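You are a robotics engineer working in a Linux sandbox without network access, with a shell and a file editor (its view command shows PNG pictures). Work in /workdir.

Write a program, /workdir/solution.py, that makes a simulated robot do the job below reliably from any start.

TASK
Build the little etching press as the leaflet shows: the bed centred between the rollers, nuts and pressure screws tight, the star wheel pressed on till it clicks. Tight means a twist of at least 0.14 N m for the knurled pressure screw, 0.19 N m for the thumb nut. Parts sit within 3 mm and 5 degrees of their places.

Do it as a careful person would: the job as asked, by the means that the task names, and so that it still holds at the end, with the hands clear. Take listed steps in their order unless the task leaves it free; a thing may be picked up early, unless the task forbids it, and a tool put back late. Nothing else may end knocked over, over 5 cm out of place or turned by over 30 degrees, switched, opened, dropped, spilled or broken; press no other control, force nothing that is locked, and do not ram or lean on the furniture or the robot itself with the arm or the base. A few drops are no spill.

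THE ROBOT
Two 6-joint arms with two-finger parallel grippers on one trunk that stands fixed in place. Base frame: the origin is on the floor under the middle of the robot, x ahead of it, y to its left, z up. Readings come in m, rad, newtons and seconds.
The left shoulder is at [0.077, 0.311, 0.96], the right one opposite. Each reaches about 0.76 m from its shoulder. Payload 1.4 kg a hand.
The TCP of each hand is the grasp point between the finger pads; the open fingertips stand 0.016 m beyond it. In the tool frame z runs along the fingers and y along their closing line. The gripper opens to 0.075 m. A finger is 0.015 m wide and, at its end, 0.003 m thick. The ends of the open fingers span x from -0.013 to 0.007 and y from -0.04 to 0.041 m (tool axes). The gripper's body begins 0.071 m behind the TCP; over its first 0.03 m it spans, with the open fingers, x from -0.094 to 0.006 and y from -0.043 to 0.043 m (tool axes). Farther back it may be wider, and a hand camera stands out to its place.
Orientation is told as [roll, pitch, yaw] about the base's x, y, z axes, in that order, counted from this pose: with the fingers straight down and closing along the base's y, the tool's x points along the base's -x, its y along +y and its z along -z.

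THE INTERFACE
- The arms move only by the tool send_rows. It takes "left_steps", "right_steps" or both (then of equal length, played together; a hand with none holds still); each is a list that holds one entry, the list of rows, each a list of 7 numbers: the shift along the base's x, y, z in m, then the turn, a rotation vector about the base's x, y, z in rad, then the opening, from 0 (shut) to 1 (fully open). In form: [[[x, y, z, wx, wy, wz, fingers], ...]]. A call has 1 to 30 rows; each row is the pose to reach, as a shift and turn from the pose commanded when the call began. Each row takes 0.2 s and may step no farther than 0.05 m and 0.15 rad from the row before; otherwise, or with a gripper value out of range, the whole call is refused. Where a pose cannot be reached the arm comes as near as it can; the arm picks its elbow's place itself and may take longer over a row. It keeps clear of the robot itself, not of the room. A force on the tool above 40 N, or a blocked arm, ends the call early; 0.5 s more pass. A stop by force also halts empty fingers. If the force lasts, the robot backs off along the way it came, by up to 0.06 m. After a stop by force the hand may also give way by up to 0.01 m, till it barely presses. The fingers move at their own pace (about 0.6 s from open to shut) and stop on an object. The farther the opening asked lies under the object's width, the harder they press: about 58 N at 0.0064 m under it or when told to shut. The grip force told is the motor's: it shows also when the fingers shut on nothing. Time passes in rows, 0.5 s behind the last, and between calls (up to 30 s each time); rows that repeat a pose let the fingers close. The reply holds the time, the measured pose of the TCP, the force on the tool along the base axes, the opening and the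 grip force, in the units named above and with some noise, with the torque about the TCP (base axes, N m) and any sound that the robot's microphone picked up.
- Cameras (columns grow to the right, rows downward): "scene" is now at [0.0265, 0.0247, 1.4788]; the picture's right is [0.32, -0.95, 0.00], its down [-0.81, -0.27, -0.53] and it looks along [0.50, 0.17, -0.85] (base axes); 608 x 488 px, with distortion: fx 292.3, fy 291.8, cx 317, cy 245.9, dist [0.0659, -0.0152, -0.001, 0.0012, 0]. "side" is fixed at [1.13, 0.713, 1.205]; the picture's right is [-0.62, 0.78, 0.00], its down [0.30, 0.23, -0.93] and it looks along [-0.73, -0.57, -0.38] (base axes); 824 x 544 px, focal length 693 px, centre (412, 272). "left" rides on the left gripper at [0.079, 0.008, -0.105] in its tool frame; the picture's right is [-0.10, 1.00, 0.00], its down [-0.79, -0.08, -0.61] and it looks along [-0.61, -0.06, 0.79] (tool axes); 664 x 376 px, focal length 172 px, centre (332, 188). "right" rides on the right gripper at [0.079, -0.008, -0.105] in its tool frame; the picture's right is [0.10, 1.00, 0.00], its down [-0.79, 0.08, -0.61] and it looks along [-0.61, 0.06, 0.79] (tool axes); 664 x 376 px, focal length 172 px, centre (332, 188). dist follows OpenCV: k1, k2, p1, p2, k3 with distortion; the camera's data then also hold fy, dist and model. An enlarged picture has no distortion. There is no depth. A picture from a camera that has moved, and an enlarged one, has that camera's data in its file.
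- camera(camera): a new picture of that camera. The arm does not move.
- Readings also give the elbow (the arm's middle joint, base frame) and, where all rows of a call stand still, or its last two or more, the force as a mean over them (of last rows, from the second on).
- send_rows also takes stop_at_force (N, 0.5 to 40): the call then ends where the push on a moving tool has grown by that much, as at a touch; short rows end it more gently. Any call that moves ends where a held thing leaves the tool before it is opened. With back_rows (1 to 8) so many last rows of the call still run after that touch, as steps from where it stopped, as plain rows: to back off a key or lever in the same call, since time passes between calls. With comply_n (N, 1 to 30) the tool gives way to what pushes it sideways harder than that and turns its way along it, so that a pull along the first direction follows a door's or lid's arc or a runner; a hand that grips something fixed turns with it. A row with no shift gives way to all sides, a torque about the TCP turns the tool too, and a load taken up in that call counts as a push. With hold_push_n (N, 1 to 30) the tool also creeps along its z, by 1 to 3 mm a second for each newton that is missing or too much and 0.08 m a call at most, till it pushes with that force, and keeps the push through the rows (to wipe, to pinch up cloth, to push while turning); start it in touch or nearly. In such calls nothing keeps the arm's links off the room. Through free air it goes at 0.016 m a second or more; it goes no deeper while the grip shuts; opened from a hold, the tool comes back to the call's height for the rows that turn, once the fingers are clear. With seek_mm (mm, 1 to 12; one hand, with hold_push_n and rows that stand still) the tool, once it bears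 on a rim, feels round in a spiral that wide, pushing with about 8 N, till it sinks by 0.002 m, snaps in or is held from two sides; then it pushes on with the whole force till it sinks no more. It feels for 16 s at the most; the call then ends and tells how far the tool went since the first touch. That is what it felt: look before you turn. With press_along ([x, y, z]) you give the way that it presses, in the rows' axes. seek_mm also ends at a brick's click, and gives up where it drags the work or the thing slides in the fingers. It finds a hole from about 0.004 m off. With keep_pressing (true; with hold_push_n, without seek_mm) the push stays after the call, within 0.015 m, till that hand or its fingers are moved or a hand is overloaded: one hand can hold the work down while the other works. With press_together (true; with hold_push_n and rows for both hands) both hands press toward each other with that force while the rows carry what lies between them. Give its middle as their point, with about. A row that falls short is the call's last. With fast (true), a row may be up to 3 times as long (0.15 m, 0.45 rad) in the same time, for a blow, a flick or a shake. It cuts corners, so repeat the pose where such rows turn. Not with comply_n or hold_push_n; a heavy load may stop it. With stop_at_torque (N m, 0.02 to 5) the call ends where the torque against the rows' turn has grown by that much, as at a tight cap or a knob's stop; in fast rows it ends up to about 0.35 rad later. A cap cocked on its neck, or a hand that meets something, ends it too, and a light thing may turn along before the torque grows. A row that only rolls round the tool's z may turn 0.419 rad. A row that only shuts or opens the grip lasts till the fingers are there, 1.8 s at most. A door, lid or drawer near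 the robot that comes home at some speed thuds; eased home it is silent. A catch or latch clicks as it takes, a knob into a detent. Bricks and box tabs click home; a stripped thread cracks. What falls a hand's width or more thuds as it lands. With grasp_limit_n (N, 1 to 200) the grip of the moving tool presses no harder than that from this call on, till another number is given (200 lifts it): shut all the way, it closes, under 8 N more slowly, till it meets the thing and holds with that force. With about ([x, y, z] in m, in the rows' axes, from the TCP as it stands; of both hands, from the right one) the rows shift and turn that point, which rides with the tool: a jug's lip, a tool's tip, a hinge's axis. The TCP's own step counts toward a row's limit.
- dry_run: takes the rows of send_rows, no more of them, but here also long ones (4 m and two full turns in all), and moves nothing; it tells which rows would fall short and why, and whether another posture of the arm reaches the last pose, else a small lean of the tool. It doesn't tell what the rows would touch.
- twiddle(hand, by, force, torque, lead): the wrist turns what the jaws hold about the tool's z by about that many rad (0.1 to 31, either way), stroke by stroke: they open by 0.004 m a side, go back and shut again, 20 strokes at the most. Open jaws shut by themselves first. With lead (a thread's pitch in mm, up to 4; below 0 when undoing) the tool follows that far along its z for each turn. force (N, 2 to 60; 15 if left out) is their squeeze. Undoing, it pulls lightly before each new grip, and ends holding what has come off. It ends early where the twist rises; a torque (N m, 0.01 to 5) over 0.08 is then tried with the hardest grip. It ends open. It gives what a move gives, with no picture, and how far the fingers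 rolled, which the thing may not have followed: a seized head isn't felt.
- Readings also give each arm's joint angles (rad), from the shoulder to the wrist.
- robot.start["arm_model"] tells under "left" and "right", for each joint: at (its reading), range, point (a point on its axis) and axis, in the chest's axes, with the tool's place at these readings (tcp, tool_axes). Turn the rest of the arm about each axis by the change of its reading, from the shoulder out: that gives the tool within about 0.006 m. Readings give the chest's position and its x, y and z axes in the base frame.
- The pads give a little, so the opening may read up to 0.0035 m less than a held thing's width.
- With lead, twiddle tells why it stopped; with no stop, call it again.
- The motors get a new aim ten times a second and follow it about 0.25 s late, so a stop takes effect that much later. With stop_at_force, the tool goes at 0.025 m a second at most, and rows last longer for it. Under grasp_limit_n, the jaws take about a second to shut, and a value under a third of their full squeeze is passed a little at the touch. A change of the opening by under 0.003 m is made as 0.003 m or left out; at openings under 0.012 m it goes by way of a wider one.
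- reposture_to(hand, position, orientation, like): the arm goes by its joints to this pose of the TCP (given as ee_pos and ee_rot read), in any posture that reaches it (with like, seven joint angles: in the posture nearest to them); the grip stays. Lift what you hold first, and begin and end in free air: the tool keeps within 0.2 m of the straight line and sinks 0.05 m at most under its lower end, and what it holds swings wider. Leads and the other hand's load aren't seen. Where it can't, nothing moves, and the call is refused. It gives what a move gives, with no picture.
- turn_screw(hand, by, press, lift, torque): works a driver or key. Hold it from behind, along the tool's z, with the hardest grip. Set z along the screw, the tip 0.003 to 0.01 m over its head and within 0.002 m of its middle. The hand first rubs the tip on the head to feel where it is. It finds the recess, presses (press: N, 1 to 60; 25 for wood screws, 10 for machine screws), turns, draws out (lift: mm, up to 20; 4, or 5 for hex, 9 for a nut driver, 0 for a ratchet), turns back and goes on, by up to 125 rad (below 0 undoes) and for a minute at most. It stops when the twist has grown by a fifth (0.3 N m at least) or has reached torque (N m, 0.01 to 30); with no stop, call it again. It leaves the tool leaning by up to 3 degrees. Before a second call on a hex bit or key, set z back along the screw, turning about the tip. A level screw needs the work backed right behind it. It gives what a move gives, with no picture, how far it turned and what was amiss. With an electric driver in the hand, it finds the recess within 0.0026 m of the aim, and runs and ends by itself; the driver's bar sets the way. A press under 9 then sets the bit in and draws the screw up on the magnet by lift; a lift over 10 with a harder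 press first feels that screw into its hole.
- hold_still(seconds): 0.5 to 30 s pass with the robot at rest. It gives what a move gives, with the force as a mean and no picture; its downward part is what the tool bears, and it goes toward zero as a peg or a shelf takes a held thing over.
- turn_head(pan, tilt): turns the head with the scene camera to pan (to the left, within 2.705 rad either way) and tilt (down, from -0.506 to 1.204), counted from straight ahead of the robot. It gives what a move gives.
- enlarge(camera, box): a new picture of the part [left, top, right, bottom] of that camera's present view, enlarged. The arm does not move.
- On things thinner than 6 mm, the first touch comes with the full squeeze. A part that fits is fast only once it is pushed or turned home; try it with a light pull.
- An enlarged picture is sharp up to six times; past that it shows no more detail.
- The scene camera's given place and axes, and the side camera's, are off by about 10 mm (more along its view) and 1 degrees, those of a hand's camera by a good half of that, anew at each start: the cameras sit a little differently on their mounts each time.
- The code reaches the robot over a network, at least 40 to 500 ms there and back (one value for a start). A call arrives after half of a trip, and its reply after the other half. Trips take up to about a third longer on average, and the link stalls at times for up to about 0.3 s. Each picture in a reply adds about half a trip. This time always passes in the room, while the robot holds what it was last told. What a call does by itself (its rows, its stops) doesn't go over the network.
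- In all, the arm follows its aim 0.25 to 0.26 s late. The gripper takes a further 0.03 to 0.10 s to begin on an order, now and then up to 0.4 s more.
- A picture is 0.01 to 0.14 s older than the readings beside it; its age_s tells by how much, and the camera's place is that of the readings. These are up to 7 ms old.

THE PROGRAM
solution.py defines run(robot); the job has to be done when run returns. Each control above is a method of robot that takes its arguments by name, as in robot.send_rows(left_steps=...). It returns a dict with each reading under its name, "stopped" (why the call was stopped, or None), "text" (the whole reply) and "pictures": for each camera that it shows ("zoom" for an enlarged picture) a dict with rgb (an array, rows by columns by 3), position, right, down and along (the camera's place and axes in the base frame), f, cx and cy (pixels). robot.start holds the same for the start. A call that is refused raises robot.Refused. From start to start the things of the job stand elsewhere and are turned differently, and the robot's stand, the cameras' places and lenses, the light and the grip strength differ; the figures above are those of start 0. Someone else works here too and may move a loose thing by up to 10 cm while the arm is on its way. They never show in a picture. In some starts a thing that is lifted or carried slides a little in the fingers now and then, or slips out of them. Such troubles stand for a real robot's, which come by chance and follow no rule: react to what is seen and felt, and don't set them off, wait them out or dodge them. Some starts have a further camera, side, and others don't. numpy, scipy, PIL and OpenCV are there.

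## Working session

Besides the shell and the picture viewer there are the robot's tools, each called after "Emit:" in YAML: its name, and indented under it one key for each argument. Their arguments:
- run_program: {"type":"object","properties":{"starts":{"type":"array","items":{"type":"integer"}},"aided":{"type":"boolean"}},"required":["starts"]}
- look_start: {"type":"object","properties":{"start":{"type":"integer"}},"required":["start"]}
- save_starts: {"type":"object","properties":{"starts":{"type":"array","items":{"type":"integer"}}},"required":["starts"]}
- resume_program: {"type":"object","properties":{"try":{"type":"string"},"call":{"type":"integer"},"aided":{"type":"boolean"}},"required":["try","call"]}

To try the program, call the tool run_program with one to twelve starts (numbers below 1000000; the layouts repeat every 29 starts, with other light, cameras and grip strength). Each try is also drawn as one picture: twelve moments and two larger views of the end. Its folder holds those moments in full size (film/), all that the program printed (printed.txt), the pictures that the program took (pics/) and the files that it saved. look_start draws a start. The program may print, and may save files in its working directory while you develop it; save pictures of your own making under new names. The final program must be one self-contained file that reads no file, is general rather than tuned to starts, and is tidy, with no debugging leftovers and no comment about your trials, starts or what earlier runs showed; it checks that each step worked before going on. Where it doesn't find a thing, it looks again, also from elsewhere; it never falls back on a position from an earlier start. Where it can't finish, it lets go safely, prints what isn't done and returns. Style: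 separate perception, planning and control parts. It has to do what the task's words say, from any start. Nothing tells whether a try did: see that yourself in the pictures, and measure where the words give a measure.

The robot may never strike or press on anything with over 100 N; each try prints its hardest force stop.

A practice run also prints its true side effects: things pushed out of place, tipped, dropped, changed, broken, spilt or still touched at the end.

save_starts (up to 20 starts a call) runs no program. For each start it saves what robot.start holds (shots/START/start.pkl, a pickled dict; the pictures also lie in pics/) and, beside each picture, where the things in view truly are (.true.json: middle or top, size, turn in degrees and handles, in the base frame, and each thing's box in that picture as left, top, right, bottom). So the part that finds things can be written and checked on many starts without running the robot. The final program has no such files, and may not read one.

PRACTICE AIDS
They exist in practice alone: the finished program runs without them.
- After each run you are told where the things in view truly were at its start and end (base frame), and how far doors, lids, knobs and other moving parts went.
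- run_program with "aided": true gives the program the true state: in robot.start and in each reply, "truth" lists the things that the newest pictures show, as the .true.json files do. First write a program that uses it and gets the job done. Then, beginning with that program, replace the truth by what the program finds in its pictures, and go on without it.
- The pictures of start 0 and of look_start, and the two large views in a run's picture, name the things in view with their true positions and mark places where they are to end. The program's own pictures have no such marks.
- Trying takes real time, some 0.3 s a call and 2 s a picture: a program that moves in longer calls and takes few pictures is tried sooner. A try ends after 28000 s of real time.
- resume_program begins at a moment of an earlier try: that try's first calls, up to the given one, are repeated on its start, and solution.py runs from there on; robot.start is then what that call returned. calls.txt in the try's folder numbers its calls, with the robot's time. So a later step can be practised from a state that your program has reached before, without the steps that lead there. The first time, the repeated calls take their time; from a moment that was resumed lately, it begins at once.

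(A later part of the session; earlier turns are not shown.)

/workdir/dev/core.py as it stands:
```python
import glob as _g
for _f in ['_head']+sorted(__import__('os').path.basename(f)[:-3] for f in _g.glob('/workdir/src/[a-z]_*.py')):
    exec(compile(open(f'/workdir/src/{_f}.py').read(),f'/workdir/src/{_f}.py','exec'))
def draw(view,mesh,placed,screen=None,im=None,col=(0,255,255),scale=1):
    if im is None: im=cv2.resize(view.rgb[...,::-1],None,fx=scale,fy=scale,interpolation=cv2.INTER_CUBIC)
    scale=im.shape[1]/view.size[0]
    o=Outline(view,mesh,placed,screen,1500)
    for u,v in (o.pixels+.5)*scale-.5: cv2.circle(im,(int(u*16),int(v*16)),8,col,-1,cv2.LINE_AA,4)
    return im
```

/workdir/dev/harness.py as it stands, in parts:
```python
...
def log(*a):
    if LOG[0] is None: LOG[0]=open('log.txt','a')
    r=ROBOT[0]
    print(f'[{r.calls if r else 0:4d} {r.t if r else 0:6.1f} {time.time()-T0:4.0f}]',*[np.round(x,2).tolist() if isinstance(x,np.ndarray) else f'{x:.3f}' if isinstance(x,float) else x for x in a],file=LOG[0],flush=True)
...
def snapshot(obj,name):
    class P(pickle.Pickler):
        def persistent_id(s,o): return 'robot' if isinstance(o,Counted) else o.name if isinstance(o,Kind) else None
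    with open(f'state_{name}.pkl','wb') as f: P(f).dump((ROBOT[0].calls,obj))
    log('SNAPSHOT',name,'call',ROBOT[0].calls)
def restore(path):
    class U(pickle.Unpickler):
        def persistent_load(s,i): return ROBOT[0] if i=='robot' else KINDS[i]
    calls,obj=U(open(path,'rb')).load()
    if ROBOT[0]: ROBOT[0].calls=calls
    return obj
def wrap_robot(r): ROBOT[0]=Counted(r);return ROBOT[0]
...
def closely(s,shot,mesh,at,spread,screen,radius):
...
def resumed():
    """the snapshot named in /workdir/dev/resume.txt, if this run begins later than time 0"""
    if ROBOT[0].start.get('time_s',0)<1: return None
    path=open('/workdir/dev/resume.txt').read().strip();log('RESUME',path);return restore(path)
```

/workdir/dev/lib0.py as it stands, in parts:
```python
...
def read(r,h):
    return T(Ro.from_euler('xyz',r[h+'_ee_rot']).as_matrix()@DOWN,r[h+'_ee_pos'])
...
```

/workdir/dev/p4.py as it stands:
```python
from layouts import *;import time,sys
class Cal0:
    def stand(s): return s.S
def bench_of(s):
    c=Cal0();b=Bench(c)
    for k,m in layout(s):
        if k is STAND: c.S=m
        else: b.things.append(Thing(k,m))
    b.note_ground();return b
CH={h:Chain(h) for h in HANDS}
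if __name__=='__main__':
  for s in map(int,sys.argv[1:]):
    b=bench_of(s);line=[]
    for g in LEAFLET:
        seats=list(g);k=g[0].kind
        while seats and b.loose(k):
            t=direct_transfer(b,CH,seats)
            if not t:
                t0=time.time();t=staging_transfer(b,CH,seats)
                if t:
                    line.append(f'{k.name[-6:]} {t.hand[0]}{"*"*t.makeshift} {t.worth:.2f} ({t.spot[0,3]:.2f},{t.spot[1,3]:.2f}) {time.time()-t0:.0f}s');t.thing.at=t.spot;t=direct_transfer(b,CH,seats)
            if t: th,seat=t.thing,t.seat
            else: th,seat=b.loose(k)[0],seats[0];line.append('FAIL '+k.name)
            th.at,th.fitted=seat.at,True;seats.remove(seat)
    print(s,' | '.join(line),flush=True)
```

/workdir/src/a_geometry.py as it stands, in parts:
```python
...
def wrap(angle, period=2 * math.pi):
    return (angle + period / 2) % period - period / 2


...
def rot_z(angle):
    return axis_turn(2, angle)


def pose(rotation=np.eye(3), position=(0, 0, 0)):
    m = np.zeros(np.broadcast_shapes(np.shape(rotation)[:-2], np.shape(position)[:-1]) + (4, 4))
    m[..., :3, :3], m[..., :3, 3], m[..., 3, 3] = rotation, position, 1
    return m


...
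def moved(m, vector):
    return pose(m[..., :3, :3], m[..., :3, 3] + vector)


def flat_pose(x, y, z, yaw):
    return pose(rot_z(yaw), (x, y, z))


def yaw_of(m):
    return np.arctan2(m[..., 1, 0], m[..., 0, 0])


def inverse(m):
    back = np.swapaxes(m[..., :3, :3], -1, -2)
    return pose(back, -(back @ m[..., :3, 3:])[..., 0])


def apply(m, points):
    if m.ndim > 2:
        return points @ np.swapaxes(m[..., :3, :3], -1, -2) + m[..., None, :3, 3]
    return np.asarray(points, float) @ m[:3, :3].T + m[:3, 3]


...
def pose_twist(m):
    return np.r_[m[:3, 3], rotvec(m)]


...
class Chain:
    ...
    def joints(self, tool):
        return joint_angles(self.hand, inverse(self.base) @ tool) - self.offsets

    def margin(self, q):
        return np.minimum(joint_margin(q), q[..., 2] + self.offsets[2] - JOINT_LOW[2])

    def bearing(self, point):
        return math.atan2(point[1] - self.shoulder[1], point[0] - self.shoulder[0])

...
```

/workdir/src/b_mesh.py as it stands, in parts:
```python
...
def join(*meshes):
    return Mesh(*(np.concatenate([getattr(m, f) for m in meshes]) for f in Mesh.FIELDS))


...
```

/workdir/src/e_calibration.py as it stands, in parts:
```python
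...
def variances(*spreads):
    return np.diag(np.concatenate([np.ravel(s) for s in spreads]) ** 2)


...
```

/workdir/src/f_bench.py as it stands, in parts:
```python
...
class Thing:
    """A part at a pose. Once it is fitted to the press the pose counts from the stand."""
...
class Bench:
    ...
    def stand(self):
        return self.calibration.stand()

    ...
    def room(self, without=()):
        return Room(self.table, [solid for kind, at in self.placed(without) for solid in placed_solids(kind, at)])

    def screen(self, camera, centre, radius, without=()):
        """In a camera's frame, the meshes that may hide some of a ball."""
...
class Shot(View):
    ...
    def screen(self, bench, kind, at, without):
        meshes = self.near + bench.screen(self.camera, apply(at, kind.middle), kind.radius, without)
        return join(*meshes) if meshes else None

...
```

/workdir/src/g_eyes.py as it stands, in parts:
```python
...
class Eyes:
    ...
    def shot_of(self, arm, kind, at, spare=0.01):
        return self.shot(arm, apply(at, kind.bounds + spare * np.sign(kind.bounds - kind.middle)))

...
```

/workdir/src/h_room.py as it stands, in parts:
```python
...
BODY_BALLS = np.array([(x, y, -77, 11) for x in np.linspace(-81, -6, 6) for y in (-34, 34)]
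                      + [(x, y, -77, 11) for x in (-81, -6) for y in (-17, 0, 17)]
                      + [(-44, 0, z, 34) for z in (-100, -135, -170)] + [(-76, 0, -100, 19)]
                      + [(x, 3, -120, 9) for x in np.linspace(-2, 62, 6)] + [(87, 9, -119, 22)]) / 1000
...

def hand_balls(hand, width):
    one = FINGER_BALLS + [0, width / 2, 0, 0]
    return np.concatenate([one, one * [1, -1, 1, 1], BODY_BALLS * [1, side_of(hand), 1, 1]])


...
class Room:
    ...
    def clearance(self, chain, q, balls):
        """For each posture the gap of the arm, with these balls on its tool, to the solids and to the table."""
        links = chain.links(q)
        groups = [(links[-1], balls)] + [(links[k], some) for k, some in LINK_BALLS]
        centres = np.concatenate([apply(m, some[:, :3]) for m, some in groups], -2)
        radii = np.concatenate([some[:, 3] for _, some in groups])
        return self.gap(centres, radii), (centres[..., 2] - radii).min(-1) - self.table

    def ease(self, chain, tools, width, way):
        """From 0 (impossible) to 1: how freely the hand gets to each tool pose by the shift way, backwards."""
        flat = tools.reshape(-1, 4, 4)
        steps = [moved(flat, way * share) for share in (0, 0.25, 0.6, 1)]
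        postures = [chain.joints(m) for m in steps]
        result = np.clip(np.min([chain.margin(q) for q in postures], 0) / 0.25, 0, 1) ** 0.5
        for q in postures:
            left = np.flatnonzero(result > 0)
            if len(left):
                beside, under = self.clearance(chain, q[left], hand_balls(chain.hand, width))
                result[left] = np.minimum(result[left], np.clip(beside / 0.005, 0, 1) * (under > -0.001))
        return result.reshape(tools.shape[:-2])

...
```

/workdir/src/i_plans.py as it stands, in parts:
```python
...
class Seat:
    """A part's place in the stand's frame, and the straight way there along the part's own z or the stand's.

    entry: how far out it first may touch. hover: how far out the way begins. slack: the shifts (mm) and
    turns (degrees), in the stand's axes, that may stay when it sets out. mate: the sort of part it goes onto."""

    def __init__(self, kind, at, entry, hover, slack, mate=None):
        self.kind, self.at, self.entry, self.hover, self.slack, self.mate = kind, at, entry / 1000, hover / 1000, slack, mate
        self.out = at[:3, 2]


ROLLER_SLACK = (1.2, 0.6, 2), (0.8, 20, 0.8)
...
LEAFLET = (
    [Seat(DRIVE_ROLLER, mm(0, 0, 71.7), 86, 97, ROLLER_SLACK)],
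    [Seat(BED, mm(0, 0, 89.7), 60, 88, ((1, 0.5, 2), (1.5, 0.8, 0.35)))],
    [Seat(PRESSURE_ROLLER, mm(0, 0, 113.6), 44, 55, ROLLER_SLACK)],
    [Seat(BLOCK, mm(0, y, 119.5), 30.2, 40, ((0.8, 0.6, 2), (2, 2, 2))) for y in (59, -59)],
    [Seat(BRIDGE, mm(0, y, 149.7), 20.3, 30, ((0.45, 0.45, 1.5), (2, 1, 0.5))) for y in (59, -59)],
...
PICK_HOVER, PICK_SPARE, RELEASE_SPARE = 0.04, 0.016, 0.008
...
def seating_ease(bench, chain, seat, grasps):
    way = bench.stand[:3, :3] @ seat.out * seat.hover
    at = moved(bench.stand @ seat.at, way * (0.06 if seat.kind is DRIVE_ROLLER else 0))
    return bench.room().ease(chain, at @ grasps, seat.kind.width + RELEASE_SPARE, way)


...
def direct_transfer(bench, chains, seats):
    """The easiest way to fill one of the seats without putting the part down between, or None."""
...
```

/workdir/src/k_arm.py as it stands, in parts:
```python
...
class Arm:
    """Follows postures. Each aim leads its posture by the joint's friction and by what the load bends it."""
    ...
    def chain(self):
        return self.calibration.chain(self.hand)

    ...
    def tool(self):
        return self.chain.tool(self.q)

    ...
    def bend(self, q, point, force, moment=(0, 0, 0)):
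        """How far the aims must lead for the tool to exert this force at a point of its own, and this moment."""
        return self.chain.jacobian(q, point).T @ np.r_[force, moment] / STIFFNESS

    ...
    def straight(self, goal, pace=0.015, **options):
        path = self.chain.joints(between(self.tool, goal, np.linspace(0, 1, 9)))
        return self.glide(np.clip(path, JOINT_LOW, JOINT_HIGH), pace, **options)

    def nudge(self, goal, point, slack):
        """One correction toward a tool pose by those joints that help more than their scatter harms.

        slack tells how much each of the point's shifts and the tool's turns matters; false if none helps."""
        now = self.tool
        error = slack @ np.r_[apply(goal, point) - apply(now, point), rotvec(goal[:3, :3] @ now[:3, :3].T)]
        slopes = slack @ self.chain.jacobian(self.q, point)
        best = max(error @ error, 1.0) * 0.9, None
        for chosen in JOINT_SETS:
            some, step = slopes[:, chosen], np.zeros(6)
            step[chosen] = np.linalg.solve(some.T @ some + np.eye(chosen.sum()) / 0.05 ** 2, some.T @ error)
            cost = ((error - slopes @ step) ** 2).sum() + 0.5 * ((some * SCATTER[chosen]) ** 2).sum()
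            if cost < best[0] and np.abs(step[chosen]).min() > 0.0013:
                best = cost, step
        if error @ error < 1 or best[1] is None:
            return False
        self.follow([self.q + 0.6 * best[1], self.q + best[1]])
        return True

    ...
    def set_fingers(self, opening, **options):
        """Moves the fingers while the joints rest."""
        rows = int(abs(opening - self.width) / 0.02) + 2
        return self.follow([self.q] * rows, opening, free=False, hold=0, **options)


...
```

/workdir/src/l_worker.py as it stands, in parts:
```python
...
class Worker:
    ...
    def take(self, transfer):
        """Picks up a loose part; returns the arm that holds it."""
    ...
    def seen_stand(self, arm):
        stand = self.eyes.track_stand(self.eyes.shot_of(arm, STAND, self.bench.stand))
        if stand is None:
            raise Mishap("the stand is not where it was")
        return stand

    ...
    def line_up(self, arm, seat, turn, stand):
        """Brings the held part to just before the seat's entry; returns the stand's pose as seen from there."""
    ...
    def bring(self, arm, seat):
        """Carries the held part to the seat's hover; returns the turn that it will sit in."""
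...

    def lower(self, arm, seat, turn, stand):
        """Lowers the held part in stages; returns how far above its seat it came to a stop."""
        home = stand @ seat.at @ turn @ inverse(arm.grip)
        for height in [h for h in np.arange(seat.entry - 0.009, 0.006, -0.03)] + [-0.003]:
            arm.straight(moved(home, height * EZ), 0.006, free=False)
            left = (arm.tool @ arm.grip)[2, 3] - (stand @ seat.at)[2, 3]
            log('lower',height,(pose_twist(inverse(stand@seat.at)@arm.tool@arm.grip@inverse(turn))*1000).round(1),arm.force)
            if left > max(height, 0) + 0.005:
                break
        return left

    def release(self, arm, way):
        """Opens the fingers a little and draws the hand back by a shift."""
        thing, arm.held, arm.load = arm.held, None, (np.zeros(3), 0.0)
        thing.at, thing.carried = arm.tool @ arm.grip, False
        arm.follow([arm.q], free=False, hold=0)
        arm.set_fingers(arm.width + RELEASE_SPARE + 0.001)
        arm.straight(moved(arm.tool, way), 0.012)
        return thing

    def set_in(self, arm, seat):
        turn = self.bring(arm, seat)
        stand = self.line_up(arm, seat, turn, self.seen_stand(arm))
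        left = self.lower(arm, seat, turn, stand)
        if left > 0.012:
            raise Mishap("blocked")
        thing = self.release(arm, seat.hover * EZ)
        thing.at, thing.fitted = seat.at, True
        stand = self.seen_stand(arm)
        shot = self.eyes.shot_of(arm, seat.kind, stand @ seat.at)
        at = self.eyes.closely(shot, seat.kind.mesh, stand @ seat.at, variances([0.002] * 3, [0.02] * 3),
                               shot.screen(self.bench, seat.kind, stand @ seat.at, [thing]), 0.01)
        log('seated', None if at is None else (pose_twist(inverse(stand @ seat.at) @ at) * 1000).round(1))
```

```bash
cd /workdir && python - <<'E'
p='/workdir/src/h_room.py';s=open(p).read()
s=s.replace('''                      + [(x, y, -77, 11) for x in (-81, -6) for y in (-17, 0, 17)]
''','''                      + [(x, y, -70, 5) for x in (-90, 1) for y in np.linspace(-38, 38, 11)]
                      + [(x, y, -77, 11) for x in (-81, -6) for y in (-17, 0, 17)]
''')
open(p,'w').write(s)
p='/workdir/src/i_plans.py';s=open(p).read()
s=s.replace('''    way = bench.stand[:3, :3] @ seat.out * seat.hover
    at = moved(bench.stand @ seat.at, way * (0.06 if seat.kind is DRIVE_ROLLER else 0))
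    return bench.room().ease(chain, at @ grasps, seat.kind.width + RELEASE_SPARE, way)
''','''    out = bench.stand[:3, :3] @ seat.out
    return bench.room().ease(chain, moved(bench.stand @ seat.at, out * seat.fall) @ grasps,
                             seat.kind.width + RELEASE_SPARE, out * (seat.hover - seat.fall))
''')
s=s.replace('''mate: the sort of part it goes onto."""

    def __init__(self, kind, at, entry, hover, slack, mate=None):
        self.kind, self.at, self.entry, self.hover, self.slack, self.mate = kind, at, entry / 1000, hover / 1000, slack, mate
        self.out = at[:3, 2]
''','''mate: the sort of part it goes onto.
    fall: how far it may be left to slide down by itself where the hand can't follow."""

    def __init__(self, kind, at, entry, hover, slack, mate=None, fall=0):
        self.kind, self.at, self.slack, self.mate, self.out = kind, at, slack, mate, at[:3, 2]
        self.entry, self.hover, self.fall = entry / 1000, hover / 1000, fall / 1000
''').replace("86, 97, ROLLER_SLACK)","86, 97, ROLLER_SLACK, fall=12)")
open(p,'w').write(s)
p='/workdir/src/l_worker.py';s=open(p).read()
i=s.index('    def lower(self');j=s.index('    def release(self')
s=s[:i]+'''    def lower(self, arm, seat, turn, stand):
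        """Lowers the held part in stages; tells whether it got as far as the hand can take it."""
        home = stand @ seat.at @ turn @ inverse(arm.grip)
        heights = np.arange(0, seat.fall + 0.004, 0.002)
        gap, _ = self.bench.room().clearance(arm.chain, arm.chain.joints(moved(home, heights[:, None] * EZ)),
                                             hand_balls(arm.hand, arm.width + RELEASE_SPARE))
        last = heights[np.argmax(gap > 0.001)] if seat.fall else 0
        for height in list(np.arange(seat.entry - 0.012, last + 0.008, -0.03)) + [last + 0.003]:
            arm.straight(moved(home, height * EZ), 0.006, free=False)
            left = arm.tool[2, 3] - home[2, 3]
            log('lower',height,(pose_twist(inverse(stand@seat.at)@arm.tool@arm.grip@inverse(turn))*1000).round(1),arm.force)
            if left > min(height + 0.012, seat.entry - 0.004):
                return False
        for force in (0, 2, 4):
            if arm.tool[2, 3] - home[2, 3] > last + 0.001:
                arm.press(moved(home, last * EZ), arm.grip[:3, 3], -force * EZ)
                log('press',force,(pose_twist(inverse(stand@seat.at)@arm.tool@arm.grip@inverse(turn))*1000).round(1),arm.force)
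        return arm.tool[2, 3] - home[2, 3] < max(last, seat.fall) + 0.006

'''+s[j:]
s=s.replace('''        left = self.lower(arm, seat, turn, stand)
        if left > 0.012:
''','''        if not self.lower(arm, seat, turn, stand):
''')
open(p,'w').write(s)
p='/workdir/src/k_arm.py';s=open(p).read()
s=s.replace('''    def nudge(self''','''    def press(self, goal, point, force, rows=3, **options):
        """Goes the short way to a tool pose and bears on what is there with a force at a point of the tool."""
        shares = np.arange(1, rows + 1)[:, None] / rows
        q = self.chain.joints(goal)
        return self.follow(self.q + shares * (q - self.q), lead=shares * self.bend(q, point, force), free=False, **options)

    def nudge(self''')
open(p,'w').write(s)
E
cat >> dev/harness.py <<'E'
_follow=Arm.follow
def follow(s,postures,opening=None,lead=0.0,free=True,hold=1,**o):
    q0=s.q;r=_follow(s,postures,opening,lead,free,hold,**o);f=lambda v:' '.join('%5.0f'%x for x in v*1000)
    with open('moves.txt','a') as F: print(ROBOT[0].calls,s.hand[0],len(postures),int(free),'q',f(s.q),'| step',f(postures[-1]-q0),'| err',f(s.q-postures[-1]),'| bias',f(s.bias),'| band',f(s.band),file=F)
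    return r
Arm.follow=follow
E
grep SNAP runs/019_start17/log.txt; echo /workdir/runs/019_start17/state_2.pkl > dev/resume.txt
python - <<'E'
import sys;sys.path.insert(0,'/workdir/dev')
from harness import *
import core
w,todo=restore('/workdir/runs/019_start17/state_2.pkl');print(todo)
E
```

```text
[  66   62.1   78] SNAPSHOT 0 call 66
[  99  120.0  124] SNAPSHOT 1 call 99
[ 135  168.2  168] SNAPSHOT 2 call 135
[ 186  235.0  228] SNAPSHOT 3 call 186
[ 210  272.6  258] SNAPSHOT end call 210
[(2, 0), (3, 0), (3, 1), (4, 0), (4, 1), (5, 0), (5, 1), (5, 2), (5, 3), (6, 0), (6, 1), (7, 0)]
```

Emit:
resume_program:
  try: "019_start17"
  call: 135

```text
start 17: the program ran to its end; ended at 515 s after 248 calls; force stops 0; side effects: none; picture: runs/020_start17/film.png
truly, at the start (base frame, m): press stand middle [0.584, -0.02, 0.825], turned -97.0 degrees; long drive roller middle [0.49, 0.316, 0.765], turned 9.0 degrees; short pressure roller middle [0.566, 0.326, 0.765], turned 169.0 degrees; press bed middle [0.527, 0.159, 0.751], turned -94.0 degrees; bearing block middle [0.423, -0.099, 0.754], turned 33.0 degrees; bridge middle [0.735, 0.446, 0.748], turned 25.0 degrees; bearing block middle [0.489, -0.197, 0.754], turned 125.0 degrees; bridge middle [0.786, 0.306, 0.748], turned 77.0 degrees; knurled pressure screw middle [0.696, -0.372, 0.768], turned -96.0 degrees; thumb nut middle [0.462, -0.327, 0.747], turned -117.0 degrees; thumb nut middle [0.513, -0.299, 0.747], turned -98.0 degrees; knurled pressure screw middle [0.689, -0.431, 0.768], turned -96.0 degrees; thumb nut middle [0.561, -0.423, 0.747], turned -96.0 degrees; thumb nut middle [0.414, -0.354, 0.747], turned -103.0 degrees; star wheel middle [0.664, -0.239, 0.754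], turned -39.0 degrees; roller cradle middle [0.528, 0.327, 0.747], turned -91.0 degrees
truly, at the end (base frame, m): press stand middle [0.584, -0.02, 0.825], turned -97.0 degrees; long drive roller middle [0.582, -0.033, 0.812], turned -7.0 degrees; short pressure roller middle [0.585, -0.018, 0.854], turned 173.0 degrees; press bed middle [0.582, -0.021, 0.841], turned -97.0 degrees; bearing block middle [0.576, -0.079, 0.874], turned 83.0 degrees; bridge middle [0.591, 0.039, 0.898], turned -98.0 degrees; bearing block middle [0.591, 0.039, 0.874], turned 83.0 degrees; bridge middle [0.577, -0.079, 0.898], turned 83.0 degrees; knurled pressure screw middle [0.696, -0.372, 0.768], turned -96.0 degrees; thumb nut middle [0.462, -0.327, 0.747], turned -117.0 degrees; thumb nut middle [0.513, -0.299, 0.747], turned -98.0 degrees; knurled pressure screw middle [0.689, -0.431, 0.768], turned -96.0 degrees; thumb nut middle [0.561, -0.423, 0.747], turned -96.0 degrees; thumb nut middle [0.414, -0.354, 0.747], turned -103.0 degrees; star wheel middle [0.664, -0.239, 0.754], turned -39.0 degrees; leaflet middle [0.875, 0.018, 0.873], turned -92.0 degrees
MISHAP the bridge did not stay where it was put
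```

```bash
cd /workdir/runs/020_start17 && grep -E "PLAN|line|lower|->|bring|down|MISH|press |seated|width|SNAP" log.txt | cut -c1-130 | sed -n '1,200p' | awk '{$3="";print}' | sed -n '1,20p;45,120p'; awk '$1>=152 && $1<=182' moves.txt | cut -c1-180
```

```text
[ 135  112] SNAPSHOT 2 call 135
[ 135  113] PLAN left short pressure roller 0.748 [0.0, 0.0, 3.0] tilt 25.000 False False
[ 149  126] width 0.035 [-2.6, -1.1, -1.1]
[ 151  129] bring ease 0.778
[ 154  135] line [-4.6, -4.4, 6.9, 3.5, 6.6, -7.2]
[ 160  143] -> [1.4, -1.2, 2.6, 5.1, -9.0, 2.6]
[ 161  144] line [1.7, 0.8, 2.5, -15.0, -8.7, -1.7]
[ 166  150] -> [-0.7, 0.4, 1.3, -13.9, -2.2, -10.2]
[ 167  152] lower 0.032 [-0.8, 0.6, 30.0, -1.2, 6.1, -3.0] [1.1, -0.3, -1.3]
[ 168  155] lower 0.003 [-0.7, 0.7, 3.1, 3.8, 8.6, 3.4] [-0.1, -0.5, -1.5]
[ 169  158] press 0 [0.3, 1.5, 2.2, -1.0, -2.6, 0.2] [1.5, -1.0, -0.7]
[ 170  160] press 2 [-1.4, 0.3, -0.4, 0.5, 3.7, -0.4] [-3.0, 1.6, 0.1]
[ 175  165] seated [0.7, 1.6, 0.5, 7.5, 1.7, -2.7]
[ 175  165] SNAPSHOT 3 call 175
[ 175  165] PLAN right bearing block 0.594 [0.0, 0.0, 24.0] tilt 50.000 False False
[ 188  180] width 0.022 [0.3, 0.6, 0.2]
[ 190  183] bring ease 0.761
[ 193  189] line [-5.7, -2.2, 0.9, -14.3, 28.5, -6.8]
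[ 197  194] -> [-0.2, 0.1, -0.2, -7.3, -2.8, 0.4]
[ 198  194] line [-1.1, 0.1, -0.6, -7.1, -2.6, 3.4]
[ 268  286] PLAN left bridge 0.581 [0.0, 4.0, 19.0] tilt 50.000 True [0.64, 0.46, 0.74]
[ 281  302] width 0.018 [-2.0, -0.2, 0.6]
[ 286  311] down [-3.0, 0.3, -0.0, -4.5, -7.4, 8.1] [-2.5, -1.8, 2.8]
[ 290  315] SNAPSHOT 5 call 290
[ 290  315] PLAN left bridge 1.043 [0.0, 0.0, 12.0] tilt 40.000 False False
[ 303  327] width 0.021 [-1.5, 0.3, -0.2]
[ 305  330] bring ease 0.925
[ 308  337] line [-0.2, 2.5, 3.3, 3.4, 12.9, 8.9]
[ 314  345] -> [-1.0, 0.1, -0.8, -8.2, 5.2, 4.3]
[ 315  346] line [-0.8, 0.2, 0.1, -11.2, 5.7, 4.4]
[ 316  347] -> [-0.1, 0.3, 0.7, -11.3, -0.3, 4.2]
[ 317  350] lower 0.008 [-0.5, 0.2, 4.7, 3.3, 3.4, 2.2] [-1.3, 1.3, -0.5]
[ 318  352] lower 0.003 [-0.1, -0.0, 3.7, -2.2, -3.5, 1.6] [4.5, -2.4, -0.6]
[ 319  354] press 0 [-0.0, 0.4, 0.1, 0.7, -3.5, 0.1] [0.0, 0.1, 3.4]
[ 324  359] seated [0.2, -0.3, 0.8, 2.2, -7.6, -5.5]
[ 324  359] SNAPSHOT 6 call 324
[ 324  360] PLAN left bridge 0.335 [-52.0, -1.0, 10.0] tilt 50.000 True [0.44, 0.14, 0.74]
[ 335  370] width 0.021 [0.2, 0.6, -0.4]
[ 340  381] down [-1.7, 0.6, 2.3, -1.7, -11.3, -4.9] [-1.1, 1.6, 3.7]
[ 344  384] MISHAP the bridge did not stay where it was put
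[ 351  392] SNAPSHOT 6 call 351
[ 351  392] PLAN right bridge 1.074 [0.0, 0.0, 12.0] tilt 35.000 False False
[ 361  403] width 0.021 [0.6, 1.5, -1.8]
[ 363  405] bring ease 1.000
[ 366  411] line [-3.8, -2.2, -1.1, -23.1, 22.6, -10.7]
[ 372  418] -> [2.0, 1.1, 3.2, -4.3, 9.5, -0.1]
[ 373  419] line [1.7, 1.2, 2.3, 2.5, 10.1, 0.5]
[ 374  420] -> [0.0, 0.2, 1.2, -2.4, 16.6, 0.7]
[ 375  423] lower 0.008 [-1.1, 1.2, 10.0, 4.0, -2.8, -0.5] [3.5, 1.6, -0.4]
[ 376  425] lower 0.003 [0.1, -0.6, 4.1, 2.6, 1.1, -0.1] [-0.7, 1.2, 1.0]
[ 377  427] press 0 [-1.0, 1.9, 3.8, 3.7, -0.8, 3.5] [0.1, 0.6, 0.5]
[ 378  429] press 2 [-0.2, -1.3, 0.3, -0.4, 5.8, -0.7] [-1.5, 0.1, 0.9]
[ 383  434] seated [1.3, -0.1, 0.1, 4.6, 0.6, 6.3]
[ 383  434] SNAPSHOT end call 383
152 l 17 1 q   558   992   669   899  1317 -1194 | step   665  -109  -123  -386   180   562 | err     7   -10    15     0    -0     2 | bias    -0    -7     1    -3    -4     2 | b
155 l 4 1 q   548   987   719   857  1312 -1194 | step   -10    -2    35   -40    -2    -2 | err     1    -3    16    -3    -3     3 | bias    -0    -6    -2    -3    -3     1 | ba
156 l 2 1 q   549   985   679   862  1317 -1195 | step     0     0   -11     0     6    -3 | err     0    -3   -30     5    -0     2 | bias    -0    -6     1    -3    -3     0 | ba
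157 l 2 1 q   550   986   705   859  1317 -1195 | step     0     0    35    -7     0    -3 | err     1     2    -8     4    -1     3 | bias    -0    -6     4    -4    -3    -1 | ba
158 l 2 1 q   552   985   711   858  1329 -1194 | step     0     0     0     0     7     0 | err     1    -2     6    -1     5     1 | bias    -0    -6     4    -4    -4    -1 | ba
159 l 2 1 q   551   986   704   857  1327 -1194 | step     0     0     0    -3     0     0 | err    -1     1    -7     2    -2     0 | bias    -0    -6     4    -4    -4    -1 | ba
160 l 2 1 q   552   995   687   865  1326 -1195 | step     0     5     0     0     0     0 | err     1     5   -18     8    -1    -1 | bias    -0    -8     4    -4    -4    -1 | ba
162 l 2 1 q   551   992   690   863  1312 -1196 | step     0     0     7     0    -7    -2 | err    -1    -3    -3    -2    -6     1 | bias    -0    -8     5    -4    -2    -1 | ba
163 l 2 1 q   550   991   695   863  1314 -1201 | step     0     0     8     0     4    -2 | err    -1    -1    -3     0    -1    -3 | bias    -0    -8     6    -4    -2     0 | ba
164 l 2 1 q   556   994   719   855  1342 -1194 | step     8     3     0     0    25     6 | err    -2    -1    24    -9     2     2 | bias     0    -7     6    -4    -3    -0 | ba
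165 l 2 1 q   554   992   692   868  1330 -1195 | step     0     0   -22     7    -9    -2 | err    -2    -2    -5     7    -3     0 | bias     0    -7     7    -6    -2    -0 | ba
166 l 2 1 q   553   991   697   868  1321 -1201 | step     0     3     0     0    -6    -3 | err    -1    -5     5    -1    -3    -2 | bias     0    -6     7    -6    -1     0 | ba
167 l 5 0 q   556  1001   748   817  1333 -1196 | step     6    10    46   -50    18     8 | err    -2     0     5     0    -6    -2 | bias     0    -6     7    -6    -1     0 | ba
168 l 7 0 q   559  1009   838   723  1341 -1190 | step     3     1   108  -115     6     3 | err    -0     7   -18    20     1     3 | bias     0    -6     7    -6    -1     0 | ba
169 l 3 0 q   556   996   872   691  1338 -1195 | step     0    -6    28   -31    -1    -3 | err    -3    -7     6    -1    -1    -2 | bias     0    -6     7    -6    -1     0 | ba
170 l 3 0 q   559   999   872   692  1338 -1192 | step     3     7    -6     1     1     2 | err     0    -4     7     0    -1     0 | bias     0    -6     7    -6    -1     0 | ba
171 l 1 0 q   557  1000   868   696  1337 -1194 | step     0     0     0     0     0     0 | err    -2     1    -4     3    -1    -2 | bias     0    -6     7    -6    -1     0 | ba
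172 l 2 0 q   557  1001   864   696  1338 -1193 | step     0     0     0     0     0     0 | err    -0     0    -4     1     1     1 | bias     0    -6     7    -6    -1     0 | ba
173 l 7 1 q   553  1031   588   936  1336 -1194 | step    -1    21  -259   238    -1    -1 | err    -3     9   -18     2    -2     1 | bias     1    -9    11    -7    -1     0 | ba
176 l 26 1 q  -934   -79  1686  1229  1579   -19 | step -1493 -1092  1083   308   242  1170 | err     5   -18    16   -15     1     5 | bias    -0    -5     7    -3    -1    -1 | b
177 r 17 1 q   747   845  1437  1062  2405  1727 | step  1686   884  -241  -235   839  1780 | err     2    11    -6   -14    -9     0 | bias    -1    -4     0    -3     0     1 | b
179 r 4 1 q   738   859  1478  1005  2408  1727 | step    -5    20    33   -42     8     2 | err    -4    -6     8   -16    -5    -2 | bias    -0    -2    -2     1     2     1 | ba
181 r 5 1 q   740   910  1489   961  2408  1727 | step     1    53     5   -44     5     1 | err     1    -1     6     1    -5    -1 | bias    -0    -1    -4     1     3     1 | ba
182 r 2 1 q   740   912  1485   951  2413  1731 | step     0     0     0    -8    10     0 | err     1     2    -4    -2    -4     4 | bias    -0    -1    -4     1     5     1 | ba
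```

```bash
cd /workdir && python - <<'E'
p='/workdir/src/h_room.py';s=open(p).read()
s=s.replace('''        result = np.clip(np.min([chain.margin(q) for q in postures], 0) / 0.25, 0, 1) ** 0.5
''','''        result = np.clip(np.min([np.minimum(chain.margin(q) / 0.25, (q[:, 2] - JOINT_LOW[2]) / STEADY_ELBOW)
                                 for q in postures], 0), 0, 1) ** 0.5
''')
s=s.replace('''

def hand_balls''','''STEADY_ELBOW = 1.0


def hand_balls''')
open(p,'w').write(s)
E
cat >> src/i_plans.py <<'E'


class Stroke:
    """The swing of a hand about an upright thread: a grasp, and the turns from which and to which it goes."""
    STEP = 5 * DEG

    def __init__(self, bench, chain, thing, at, drop, grasps):
        yaws = chain.bearing(at[:3, 3]) + np.arange(-30, 31) * self.STEP
        tools = pose(rot_z(yaws), at[:3, 3] - drop * EZ)[None] @ grasps[:, None]
        eases = bench.room([thing]).ease(chain, tools, thing.kind.width + TURN_SPARE, max(drop, 0.001) * EZ)
        self.worth = 0.0
        for grasp, ease in zip(grasps, eases):
            for least in (0.75, 0.55, 0.35):
                edges = np.flatnonzero(np.diff(np.r_[0, ease > least, 0]))
                for first, after in edges.reshape(-1, 2):
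                    worth = (after - 1 - first) * self.STEP * least ** 0.7
                    if worth > self.worth:
                        self.worth, self.grasp, self.begin, self.end = worth, grasp, yaws[after - 1], yaws[first]
E
sed -i 's/^PICK_HOVER, PICK_SPARE, RELEASE_SPARE = .*/PICK_HOVER, PICK_SPARE, RELEASE_SPARE, TURN_SPARE = 0.04, 0.016, 0.008, 0.012/' src/i_plans.py
cat > dev/p5.py <<'E'
from p4 import *
for s in range(29):
    b=bench_of(s);b.things=[]
    for g in LEAFLET[:7]:
        for seat in g: t=Thing(seat.kind,seat.at);t.fitted=True;b.things.append(t)
    line=[]
    for g in LEAFLET[5:7]:
        for seat in g:
            t=[t for t in b.things if t.at is seat.at][0];keep=b.things
            if seat.kind is NUT: b.things=[u for u in keep if u.kind is not SCREW]
            o=[]
            for h in HANDS:
                k=Stroke(b,CH[h],t,moved(b.stand@seat.at,seat.entry*EZ),seat.entry,seat.kind.grasps)
                o.append('%3.0f/%2.0f'%((k.begin-k.end)/DEG,math.acos(-k.grasp[2,2])/DEG) if k.worth else '   -  ')
            b.things=keep;line.append(' '.join(o))
    print('%2d'%s,' | '.join(line))
E
cd dev; python p5.py
```

```text
 0 230/ 0  30/45 | 190/10 120/45 | 240/ 0 110/50 | 230/ 0 150/25 | 220/ 5  65/50 | 160/25 120/50
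 1  90/50  10/50 |  70/45  75/50 | 230/ 5 100/50 | 150/45 150/45 | 130/45  60/50 |  95/50 100/50
 2  95/50  20/50 | 110/45  65/50 | 230/ 5 110/50 | 150/30 150/50 | 150/40  60/50 | 100/45 100/50
 3  90/50    -   |  70/45  80/50 | 150/25  40/50 | 150/50 120/50 | 110/50    -   | 100/50  90/50
 4  90/45  80/45 | 110/45  85/50 | 240/ 0 135/50 | 150/25 200/10 | 150/30  80/50 | 110/45 130/45
 5  95/45    -   | 110/45  30/50 | 230/ 5    -   | 160/30 100/50 | 140/45    -   | 110/45  60/50
 6  95/45 100/45 | 130/40 150/35 | 230/ 0 140/40 | 190/10 230/ 5 | 150/20  90/45 | 130/45 150/40
 7  90/50    -   |  90/45  70/50 | 230/ 5  90/50 | 145/50 140/50 | 130/45  50/50 |  95/50  90/50
 8  80/50 100/45 |  60/45  90/50 | 160/20 150/45 | 130/50 230/ 5 | 120/45  90/45 |  75/50 140/45
 9  75/50    -   |  50/45  30/50 | 150/30  60/50 | 120/45 110/45 | 110/50    -   |  90/50  70/50
10 230/ 5 120/45 | 150/30 190/10 | 240/ 0 150/35 | 240/ 0 230/ 0 | 220/ 5 110/45 | 150/35 160/30
11  95/45    -   | 130/45 120/50 | 240/ 0  90/50 | 230/ 5 150/40 | 150/35  45/50 | 130/45 110/50
12  90/50    -   |  30/50  75/50 | 150/30 100/50 | 120/50 140/50 | 110/50  50/50 |  80/50  90/50
13  80/50    -   |  50/50    -   | 140/45    -   | 130/50  60/50 |  90/50    -   |  90/50    -  
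14 130/45  90/45 |  70/45  85/50 | 180/10 150/50 | 125/50 200/10 | 130/45  95/50 |  70/50 130/50
15 180/10  50/45 | 150/40 130/45 | 230/ 0 110/45 | 230/ 5 160/15 | 230/ 5  55/50 | 150/45 130/50
16  85/50  10/50 |  60/45  75/50 | 170/15 100/50 | 140/45 150/50 | 120/45  50/50 |  90/50 100/50
17  60/50  10/50 |    -    75/50 | 130/50 100/50 | 100/50 140/40 |  90/50  50/50 |  50/50 100/50
18  95/45    -   |  85/45  30/50 | 230/ 5  10/50 | 160/25 110/50 | 140/40    -   | 110/45  60/50
19  90/45    -   | 110/45  90/50 | 230/ 5  80/50 | 160/40 140/50 | 140/40  40/50 | 110/45  90/50
20 230/ 0  10/50 | 230/ 5 120/45 | 240/ 0 100/50 | 230/ 0 150/30 | 220/ 5  55/50 | 230/ 5 120/50
21  75/50  10/50 |  45/45  75/50 | 160/20 100/50 | 130/50 140/45 | 120/50  50/50 |  80/50  90/50
22  95/45  15/50 | 120/45  80/50 | 230/ 0 100/50 | 160/20 150/45 | 150/30  60/50 | 120/45 100/50
23  95/45    -   | 120/45  70/50 | 240/ 0  60/50 | 160/15 120/45 | 150/45    -   | 120/45  90/50
24 180/10 110/45 | 140/40 160/30 | 230/ 0 150/45 | 230/ 5 240/ 0 | 230/ 5 100/45 | 140/45 150/30
25  75/50    -   |  40/50  65/50 | 150/35  80/50 | 130/50 130/45 | 100/50  20/50 |  90/50 100/50
26  90/50    -   |  35/50  50/50 | 150/45  40/50 | 120/45 110/50 | 100/50    -   |  80/50  70/50
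27  95/45    -   |  90/45  30/50 | 240/ 0    -   | 230/ 5  90/50 | 150/40    -   | 140/40  50/50
28 230/ 0  10/50 | 190/10 120/50 | 240/ 0 100/50 | 230/ 0 150/35 | 220/ 5  55/50 | 160/20 110/50
```

```bash
cd /workdir && cat > solution.py <<'E'
import sys; sys.path.insert(0,'/workdir/dev')
from harness import *
def truth(w,robot,arm,seat,tag):
    at=w.bench.stand@seat.at;shot=w.eyes.shot_of(arm,seat.kind,moved(at,.008*EZ),.015)
    T=[t for t in (robot.truth or []) if seat.kind.name in t['name'] and t['centre'][2]>.85] if not isinstance(robot.truth,dict) else robot.truth
    log('TRUTH',tag,[(t['centre'],t['yaw'],t['tilt']) for t in T],'F',arm.force,'M',arm.moment,'w',arm.width)
    return shot
def run(robot):
    robot=wrap_robot(robot)
    w,todo=resumed();b=w.bench
    seats=LEAFLET[5][3:4]
    t=direct_transfer(b,w.chains,seats);seat=t.seat
    log('PLAN',t.hand,t.thing.kind.name,t.worth,(apply(t.grasp,PINCH)*1000).round(),'tilt',math.acos(-t.grasp[2,2])/DEG)
    arm=w.take(t);turn=w.bring(arm,seat);stand=w.line_up(arm,seat,turn,w.seen_stand(arm))
    snapshot((w,todo,turn,stand),'above')
    home=stand@seat.at@turn@inverse(arm.grip)
    truth(w,robot,arm,seat,'above')
    for f,h in ((0,.008),(2,.006),(4,.005),(5,.003)):
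        arm.press(moved(home,h*EZ),arm.grip[:3,3],-f*EZ)
        log('press',f,(pose_twist(inverse(stand@seat.at)@arm.tool@arm.grip@inverse(turn))*1000).round(1))
        truth(w,robot,arm,seat,'pressed')
    snapshot((w,todo,turn,stand),'on')
    at=arm.tool@arm.grip;thing=arm.held;g=inverse(arm.grip)
    k=Stroke(b,arm.chain,thing,flat_pose(*at[:3,3],0),.005,g[None]);y0=yaw_of(at)
    log('stroke',k.begin/DEG,k.end/DEG,y0/DEG)
    axis=(stand@seat.at)[:2,3];z=at[2,3]
    y1=y0+wrap(k.end-y0)
    for a,c in ((y0,(y0+y1)/2),((y0+y1)/2,y1)):
        ys=np.linspace(a,c,int(abs(a-c)/.12)+2)[1:];Q=arm.chain.joints(pose(rot_z(ys),np.r_[axis,z])@g)
        arm.follow(Q,lead=np.array([arm.bend(q,arm.grip[:3,3],-3*EZ) for q in Q]),free=False)
        log('turned',(c-y0)/DEG,(pose_twist(inverse(stand@seat.at)@arm.tool@arm.grip@inverse(turn))*1000).round(1))
        truth(w,robot,arm,seat,'turned')
    arm.follow([arm.q],free=False);arm.set_fingers(.038);truth(w,robot,arm,seat,'open')
    snapshot((w,todo,turn,stand),'open')
E
echo /workdir/runs/020_start17/state_end.pkl > dev/resume.txt; tail -2 runs/020_start17/calls.txt
```

```text
382 514.8 s enlarge
383 515.2 s enlarge
```

Emit:
resume_program:
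  try: "020_start17"
  call: 383
  aided: true

```text
start 17: the program ran to its end; ended at 566 s after 46 calls; force stops 0; side effects: none; picture: runs/021_start17/film.png
truly, at the start (base frame, m): press stand middle [0.584, -0.02, 0.825], turned -97.0 degrees; long drive roller middle [0.49, 0.316, 0.765], turned 9.0 degrees; short pressure roller middle [0.566, 0.326, 0.765], turned 169.0 degrees; press bed middle [0.527, 0.159, 0.751], turned -94.0 degrees; bearing block middle [0.423, -0.099, 0.754], turned 33.0 degrees; bridge middle [0.735, 0.446, 0.748], turned 25.0 degrees; bearing block middle [0.489, -0.197, 0.754], turned 125.0 degrees; bridge middle [0.786, 0.306, 0.748], turned 77.0 degrees; knurled pressure screw middle [0.696, -0.372, 0.768], turned -96.0 degrees; thumb nut middle [0.462, -0.327, 0.747], turned -117.0 degrees; thumb nut middle [0.513, -0.299, 0.747], turned -98.0 degrees; knurled pressure screw middle [0.689, -0.431, 0.768], turned -96.0 degrees; thumb nut middle [0.561, -0.423, 0.747], turned -96.0 degrees; thumb nut middle [0.414, -0.354, 0.747], turned -103.0 degrees; star wheel middle [0.664, -0.239, 0.754], turned -39.0 degrees; roller cradle middle [0.528, 0.327, 0.747], turned -91.0 degrees
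truly, at the end (base frame, m): press stand middle [0.584, -0.02, 0.825], turned -97.0 degrees; long drive roller middle [0.582, -0.033, 0.812], turned -7.0 degrees; short pressure roller middle [0.584, -0.019, 0.854], turned 173.0 degrees; press bed middle [0.581, -0.021, 0.841], turned -97.0 degrees; bearing block middle [0.576, -0.079, 0.874], turned 83.0 degrees; bridge middle [0.591, 0.039, 0.898], turned -98.0 degrees; bearing block middle [0.591, 0.039, 0.874], turned 83.0 degrees; bridge middle [0.577, -0.079, 0.898], turned 83.0 degrees; knurled pressure screw middle [0.696, -0.372, 0.768], turned -96.0 degrees; thumb nut middle [0.533, -0.073, 0.915], turned -156.0 degrees; thumb nut middle [0.513, -0.299, 0.747], turned -98.0 degrees; knurled pressure screw middle [0.689, -0.431, 0.768], turned -96.0 degrees; thumb nut middle [0.561, -0.423, 0.747], turned -96.0 degrees; thumb nut middle [0.414, -0.354, 0.747], turned -103.0 degrees; star wheel middle [0.664, -0.239, 0.754], turned -39.0 degrees; leaflet middle [0.875, 0.018, 0.873], turned -92.0 degrees
```

```bash
cd /workdir/runs/021_start17 && grep -vE "lying|take" log.txt | cut -c20-200
```

```text
RESUME /workdir/runs/020_start17/state_end.pkl
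PLAN right thumb nut 1.043 [0.0, 0.0, 12.0] tilt 40.000
width 0.024 [-0.8, 0.0, 0.3]
lifted [-8.3, 0.3, -3.0, -1.2, -21.1, -2.0] [-0.1, -0.3, -1.8] [-0.01, -0.04, 0.0] [0.52, -16.21, -4.03, -0.83, -1.91, -0.53]
close 4 right thumb nut 0.82 n263 f922 [0.6, -0.1, 0.6, 28.5, 25.3, -5.8]
bring ease 1.000
track 5 right 0.70 n442 f303 innov [-0.7, 1.5, -0.1, 0.5, -0.2, 2.0] resid [-0.6, 1.4, -0.1, 0.5, -0.1, 1.9]
close 6 right thumb nut 0.75 n280 f970 [-0.3, -0.0, 0.0, 1.4, 1.1, -9.7]
close 7 right stand 0.70 n102 f970 [-0.2, -0.2, 0.1, -1.9, 0.2, -1.7]
line [1.5, -1.7, 4.1, 14.5, 3.2, 4.3]
  -> [-0.3, -0.1, -0.6, 6.8, 10.7, 17.5]
close 8 right thumb nut 0.76 n305 f1034 [-0.7, -0.1, 0.2, 2.2, 0.7, -7.8]
close 9 right stand 0.74 n92 f1034 [-0.3, -0.7, 0.3, -1.6, 1.4, 1.5]
line [-1.0, -0.0, -0.9, 10.2, 10.7, 16.1]
  -> [-0.6, -0.6, 0.5, -12.0, 5.0, 67.0]
SNAPSHOT above call 413
TRUTH above [([0.53, -0.073, 0.923], -99.0, 1)] F [-1.2, -0.7, -1.0] M [0.01, 0.01, -0.04] w 0.024
press 0 [2.4, -0.1, 8.5, 0.1, -4.9, -4.3]
TRUTH pressed [([0.534, -0.074, 0.918], -103.0, 1)] F [-0.1, 0.9, 1.7] M [-0.02, 0.02, -0.01] w 0.024
press 2 [0.4, 1.5, 6.7, 8.1, -0.7, 2.6]
TRUTH pressed [([0.533, -0.073, 0.915], -103.0, 0)] F [3.5, 0.6, 1.5] M [0.0, 0.13, 0.01] w 0.024
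press 4 [0.7, 0.5, 5.6, 3.8, -0.7, 0.3]
TRUTH pressed [([0.533, -0.073, 0.915], -103.0, 0)] F [1.9, 0.1, 5.9] M [0.1, 0.12, 0.03] w 0.024
press 5 [0.9, 0.4, 5.4, 3.9, -0.7, -1.7]
TRUTH pressed [([0.533, -0.073, 0.915], -103.0, 0)] F [-0.5, -0.5, 6.8] M [0.04, 0.1, 0.07] w 0.024
SNAPSHOT on call 422
stroke 96.290 -38.710 13.559
turned -26.135 [0.5, 0.3, 6.2, 2.1, 0.4, -447.1]
TRUTH turned [([0.533, -0.073, 0.915], -129.0, 0)] F [-2.3, -2.0, 2.5] M [0.01, 0.13, 0.07] w 0.024
turned -52.269 [0.4, -0.2, 7.1, -4.4, 14.1, -902.4]
TRUTH turned [([0.533, -0.073, 0.915], -154.0, 0)] F [-0.5, -1.9, 1.6] M [0.02, 0.13, 0.02] w 0.024
TRUTH open [([0.533, -0.073, 0.915], -156.0, 0)] F [-1.5, -1.0, -0.4] M [0.03, 0.0, 0.0] w 0.038
SNAPSHOT open call 429
```

```bash
cd /workdir && cat > solution.py <<'E'
import sys; sys.path.insert(0,'/workdir/dev')
from harness import *
def truth(w,robot,arm,seat,tag):
    at=w.bench.stand@seat.at;shot=w.eyes.shot_of(arm,seat.kind,moved(at,.004*EZ),.012)
    T=[t for t in (robot.truth or []) if seat.kind.name in t['name'] and t['centre'][2]>.85]
    log('TRUTH',tag,[(t['centre'],t['yaw'],t['tilt']) for t in T],'F',arm.force,'M',arm.moment,'w',arm.width,arm.reply[arm.hand+'_grasp_force'])
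    return shot
def run(robot):
    robot=wrap_robot(robot)
    w,todo,turn,stand=resumed();b=w.bench;seat=LEAFLET[5][3];arm=w.arms['right']
    thing=arm.held;arm.held=None;thing.carried=False;thing.fitted=True;thing.at=moved(seat.at,.0065*EZ)
    at=stand@thing.at
    k=Stroke(b,arm.chain,thing,at,.0065,NUT.grasps);log('stroke',k.begin/DEG,k.end/DEG,math.acos(-k.grasp[2,2])/DEG)
    tools=lambda ys:pose(rot_z(ys),at[:3,3])@k.grasp
    arm.straight(tools(k.end),.01)
    n=int((k.begin-k.end)/.13)+2
    for i in range(14):
        arm.follow(arm.chain.joints(tools(np.linspace(k.end,k.begin,n)[1:])))
        e=(apply(arm.tool,PINCH)-apply(tools(k.begin),PINCH))*1000
        shot=w.eyes.shot_of(arm,NUT,at,.008)
        seen=w.eyes.closely(shot,NUT.mesh,at,variances([.001,.001,.002],[.01,.01,.001]),shot.screen(b,NUT,at,[thing]),.006)
        if seen is not None: at=flat_pose(*seen[:3,3],0)
        log('back err',e,'nut',(apply(inverse(stand@seat.at),at[:3,3])*1000).round(1))
        arm.follow([arm.q]*2,0.,free=False,hold=0,grasp_limit_n=15)
        for part in np.array_split(np.linspace(k.begin,k.end,n)[1:],2):
            Q=arm.chain.joints(tools(part));arm.follow(Q,free=False)
            log('  lag',(arm.q-Q[-1])*1000,'pinch',(apply(arm.tool,PINCH)-apply(tools(part[-1]),PINCH))*1000,'M',arm.moment)
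        truth(w,robot,arm,seat,i)
        arm.follow([arm.q]*2,.038,free=False,hold=0)
        snapshot((w,todo,turn,stand,at),i)
E
echo /workdir/runs/021_start17/state_open.pkl > dev/resume.txt; tail -2 runs/021_start17/calls.txt
```

```text
428 566.2 s send_rows
429 566.3 s enlarge
```

Emit:
resume_program:
  try: "021_start17"
  call: 429
  aided: true

```text
start 17: the program ran to its end; ended at 753 s after 99 calls; force stops 0; side effects: none; picture: runs/022_start17/film.png
truly, at the start (base frame, m): press stand middle [0.584, -0.02, 0.825], turned -97.0 degrees; long drive roller middle [0.49, 0.316, 0.765], turned 9.0 degrees; short pressure roller middle [0.566, 0.326, 0.765], turned 169.0 degrees; press bed middle [0.527, 0.159, 0.751], turned -94.0 degrees; bearing block middle [0.423, -0.099, 0.754], turned 33.0 degrees; bridge middle [0.735, 0.446, 0.748], turned 25.0 degrees; bearing block middle [0.489, -0.197, 0.754], turned 125.0 degrees; bridge middle [0.786, 0.306, 0.748], turned 77.0 degrees; knurled pressure screw middle [0.696, -0.372, 0.768], turned -96.0 degrees; thumb nut middle [0.462, -0.327, 0.747], turned -117.0 degrees; thumb nut middle [0.513, -0.299, 0.747], turned -98.0 degrees; knurled pressure screw middle [0.689, -0.431, 0.768], turned -96.0 degrees; thumb nut middle [0.561, -0.423, 0.747], turned -96.0 degrees; thumb nut middle [0.414, -0.354, 0.747], turned -103.0 degrees; star wheel middle [0.664, -0.239, 0.754], turned -39.0 degrees; roller cradle middle [0.528, 0.327, 0.747], turned -91.0 degrees
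truly, at the end (base frame, m): press stand middle [0.584, -0.02, 0.825], turned -97.0 degrees; long drive roller middle [0.582, -0.033, 0.812], turned -7.0 degrees; short pressure roller middle [0.584, -0.019, 0.854], turned 173.0 degrees; press bed middle [0.581, -0.021, 0.841], turned -97.0 degrees; bearing block middle [0.576, -0.079, 0.874], turned 83.0 degrees; bridge middle [0.591, 0.039, 0.898], turned -98.0 degrees; bearing block middle [0.591, 0.039, 0.874], turned 83.0 degrees; bridge middle [0.577, -0.079, 0.898], turned 83.0 degrees; knurled pressure screw middle [0.696, -0.372, 0.768], turned -96.0 degrees; thumb nut middle [0.533, -0.073, 0.911], turned 116.0 degrees; thumb nut middle [0.513, -0.299, 0.747], turned -98.0 degrees; knurled pressure screw middle [0.689, -0.431, 0.768], turned -96.0 degrees; thumb nut middle [0.561, -0.423, 0.747], turned -96.0 degrees; thumb nut middle [0.414, -0.354, 0.747], turned -103.0 degrees; star wheel middle [0.664, -0.239, 0.754], turned -39.0 degrees; leaflet middle [0.875, 0.018, 0.873], turned -92.0 degrees
```

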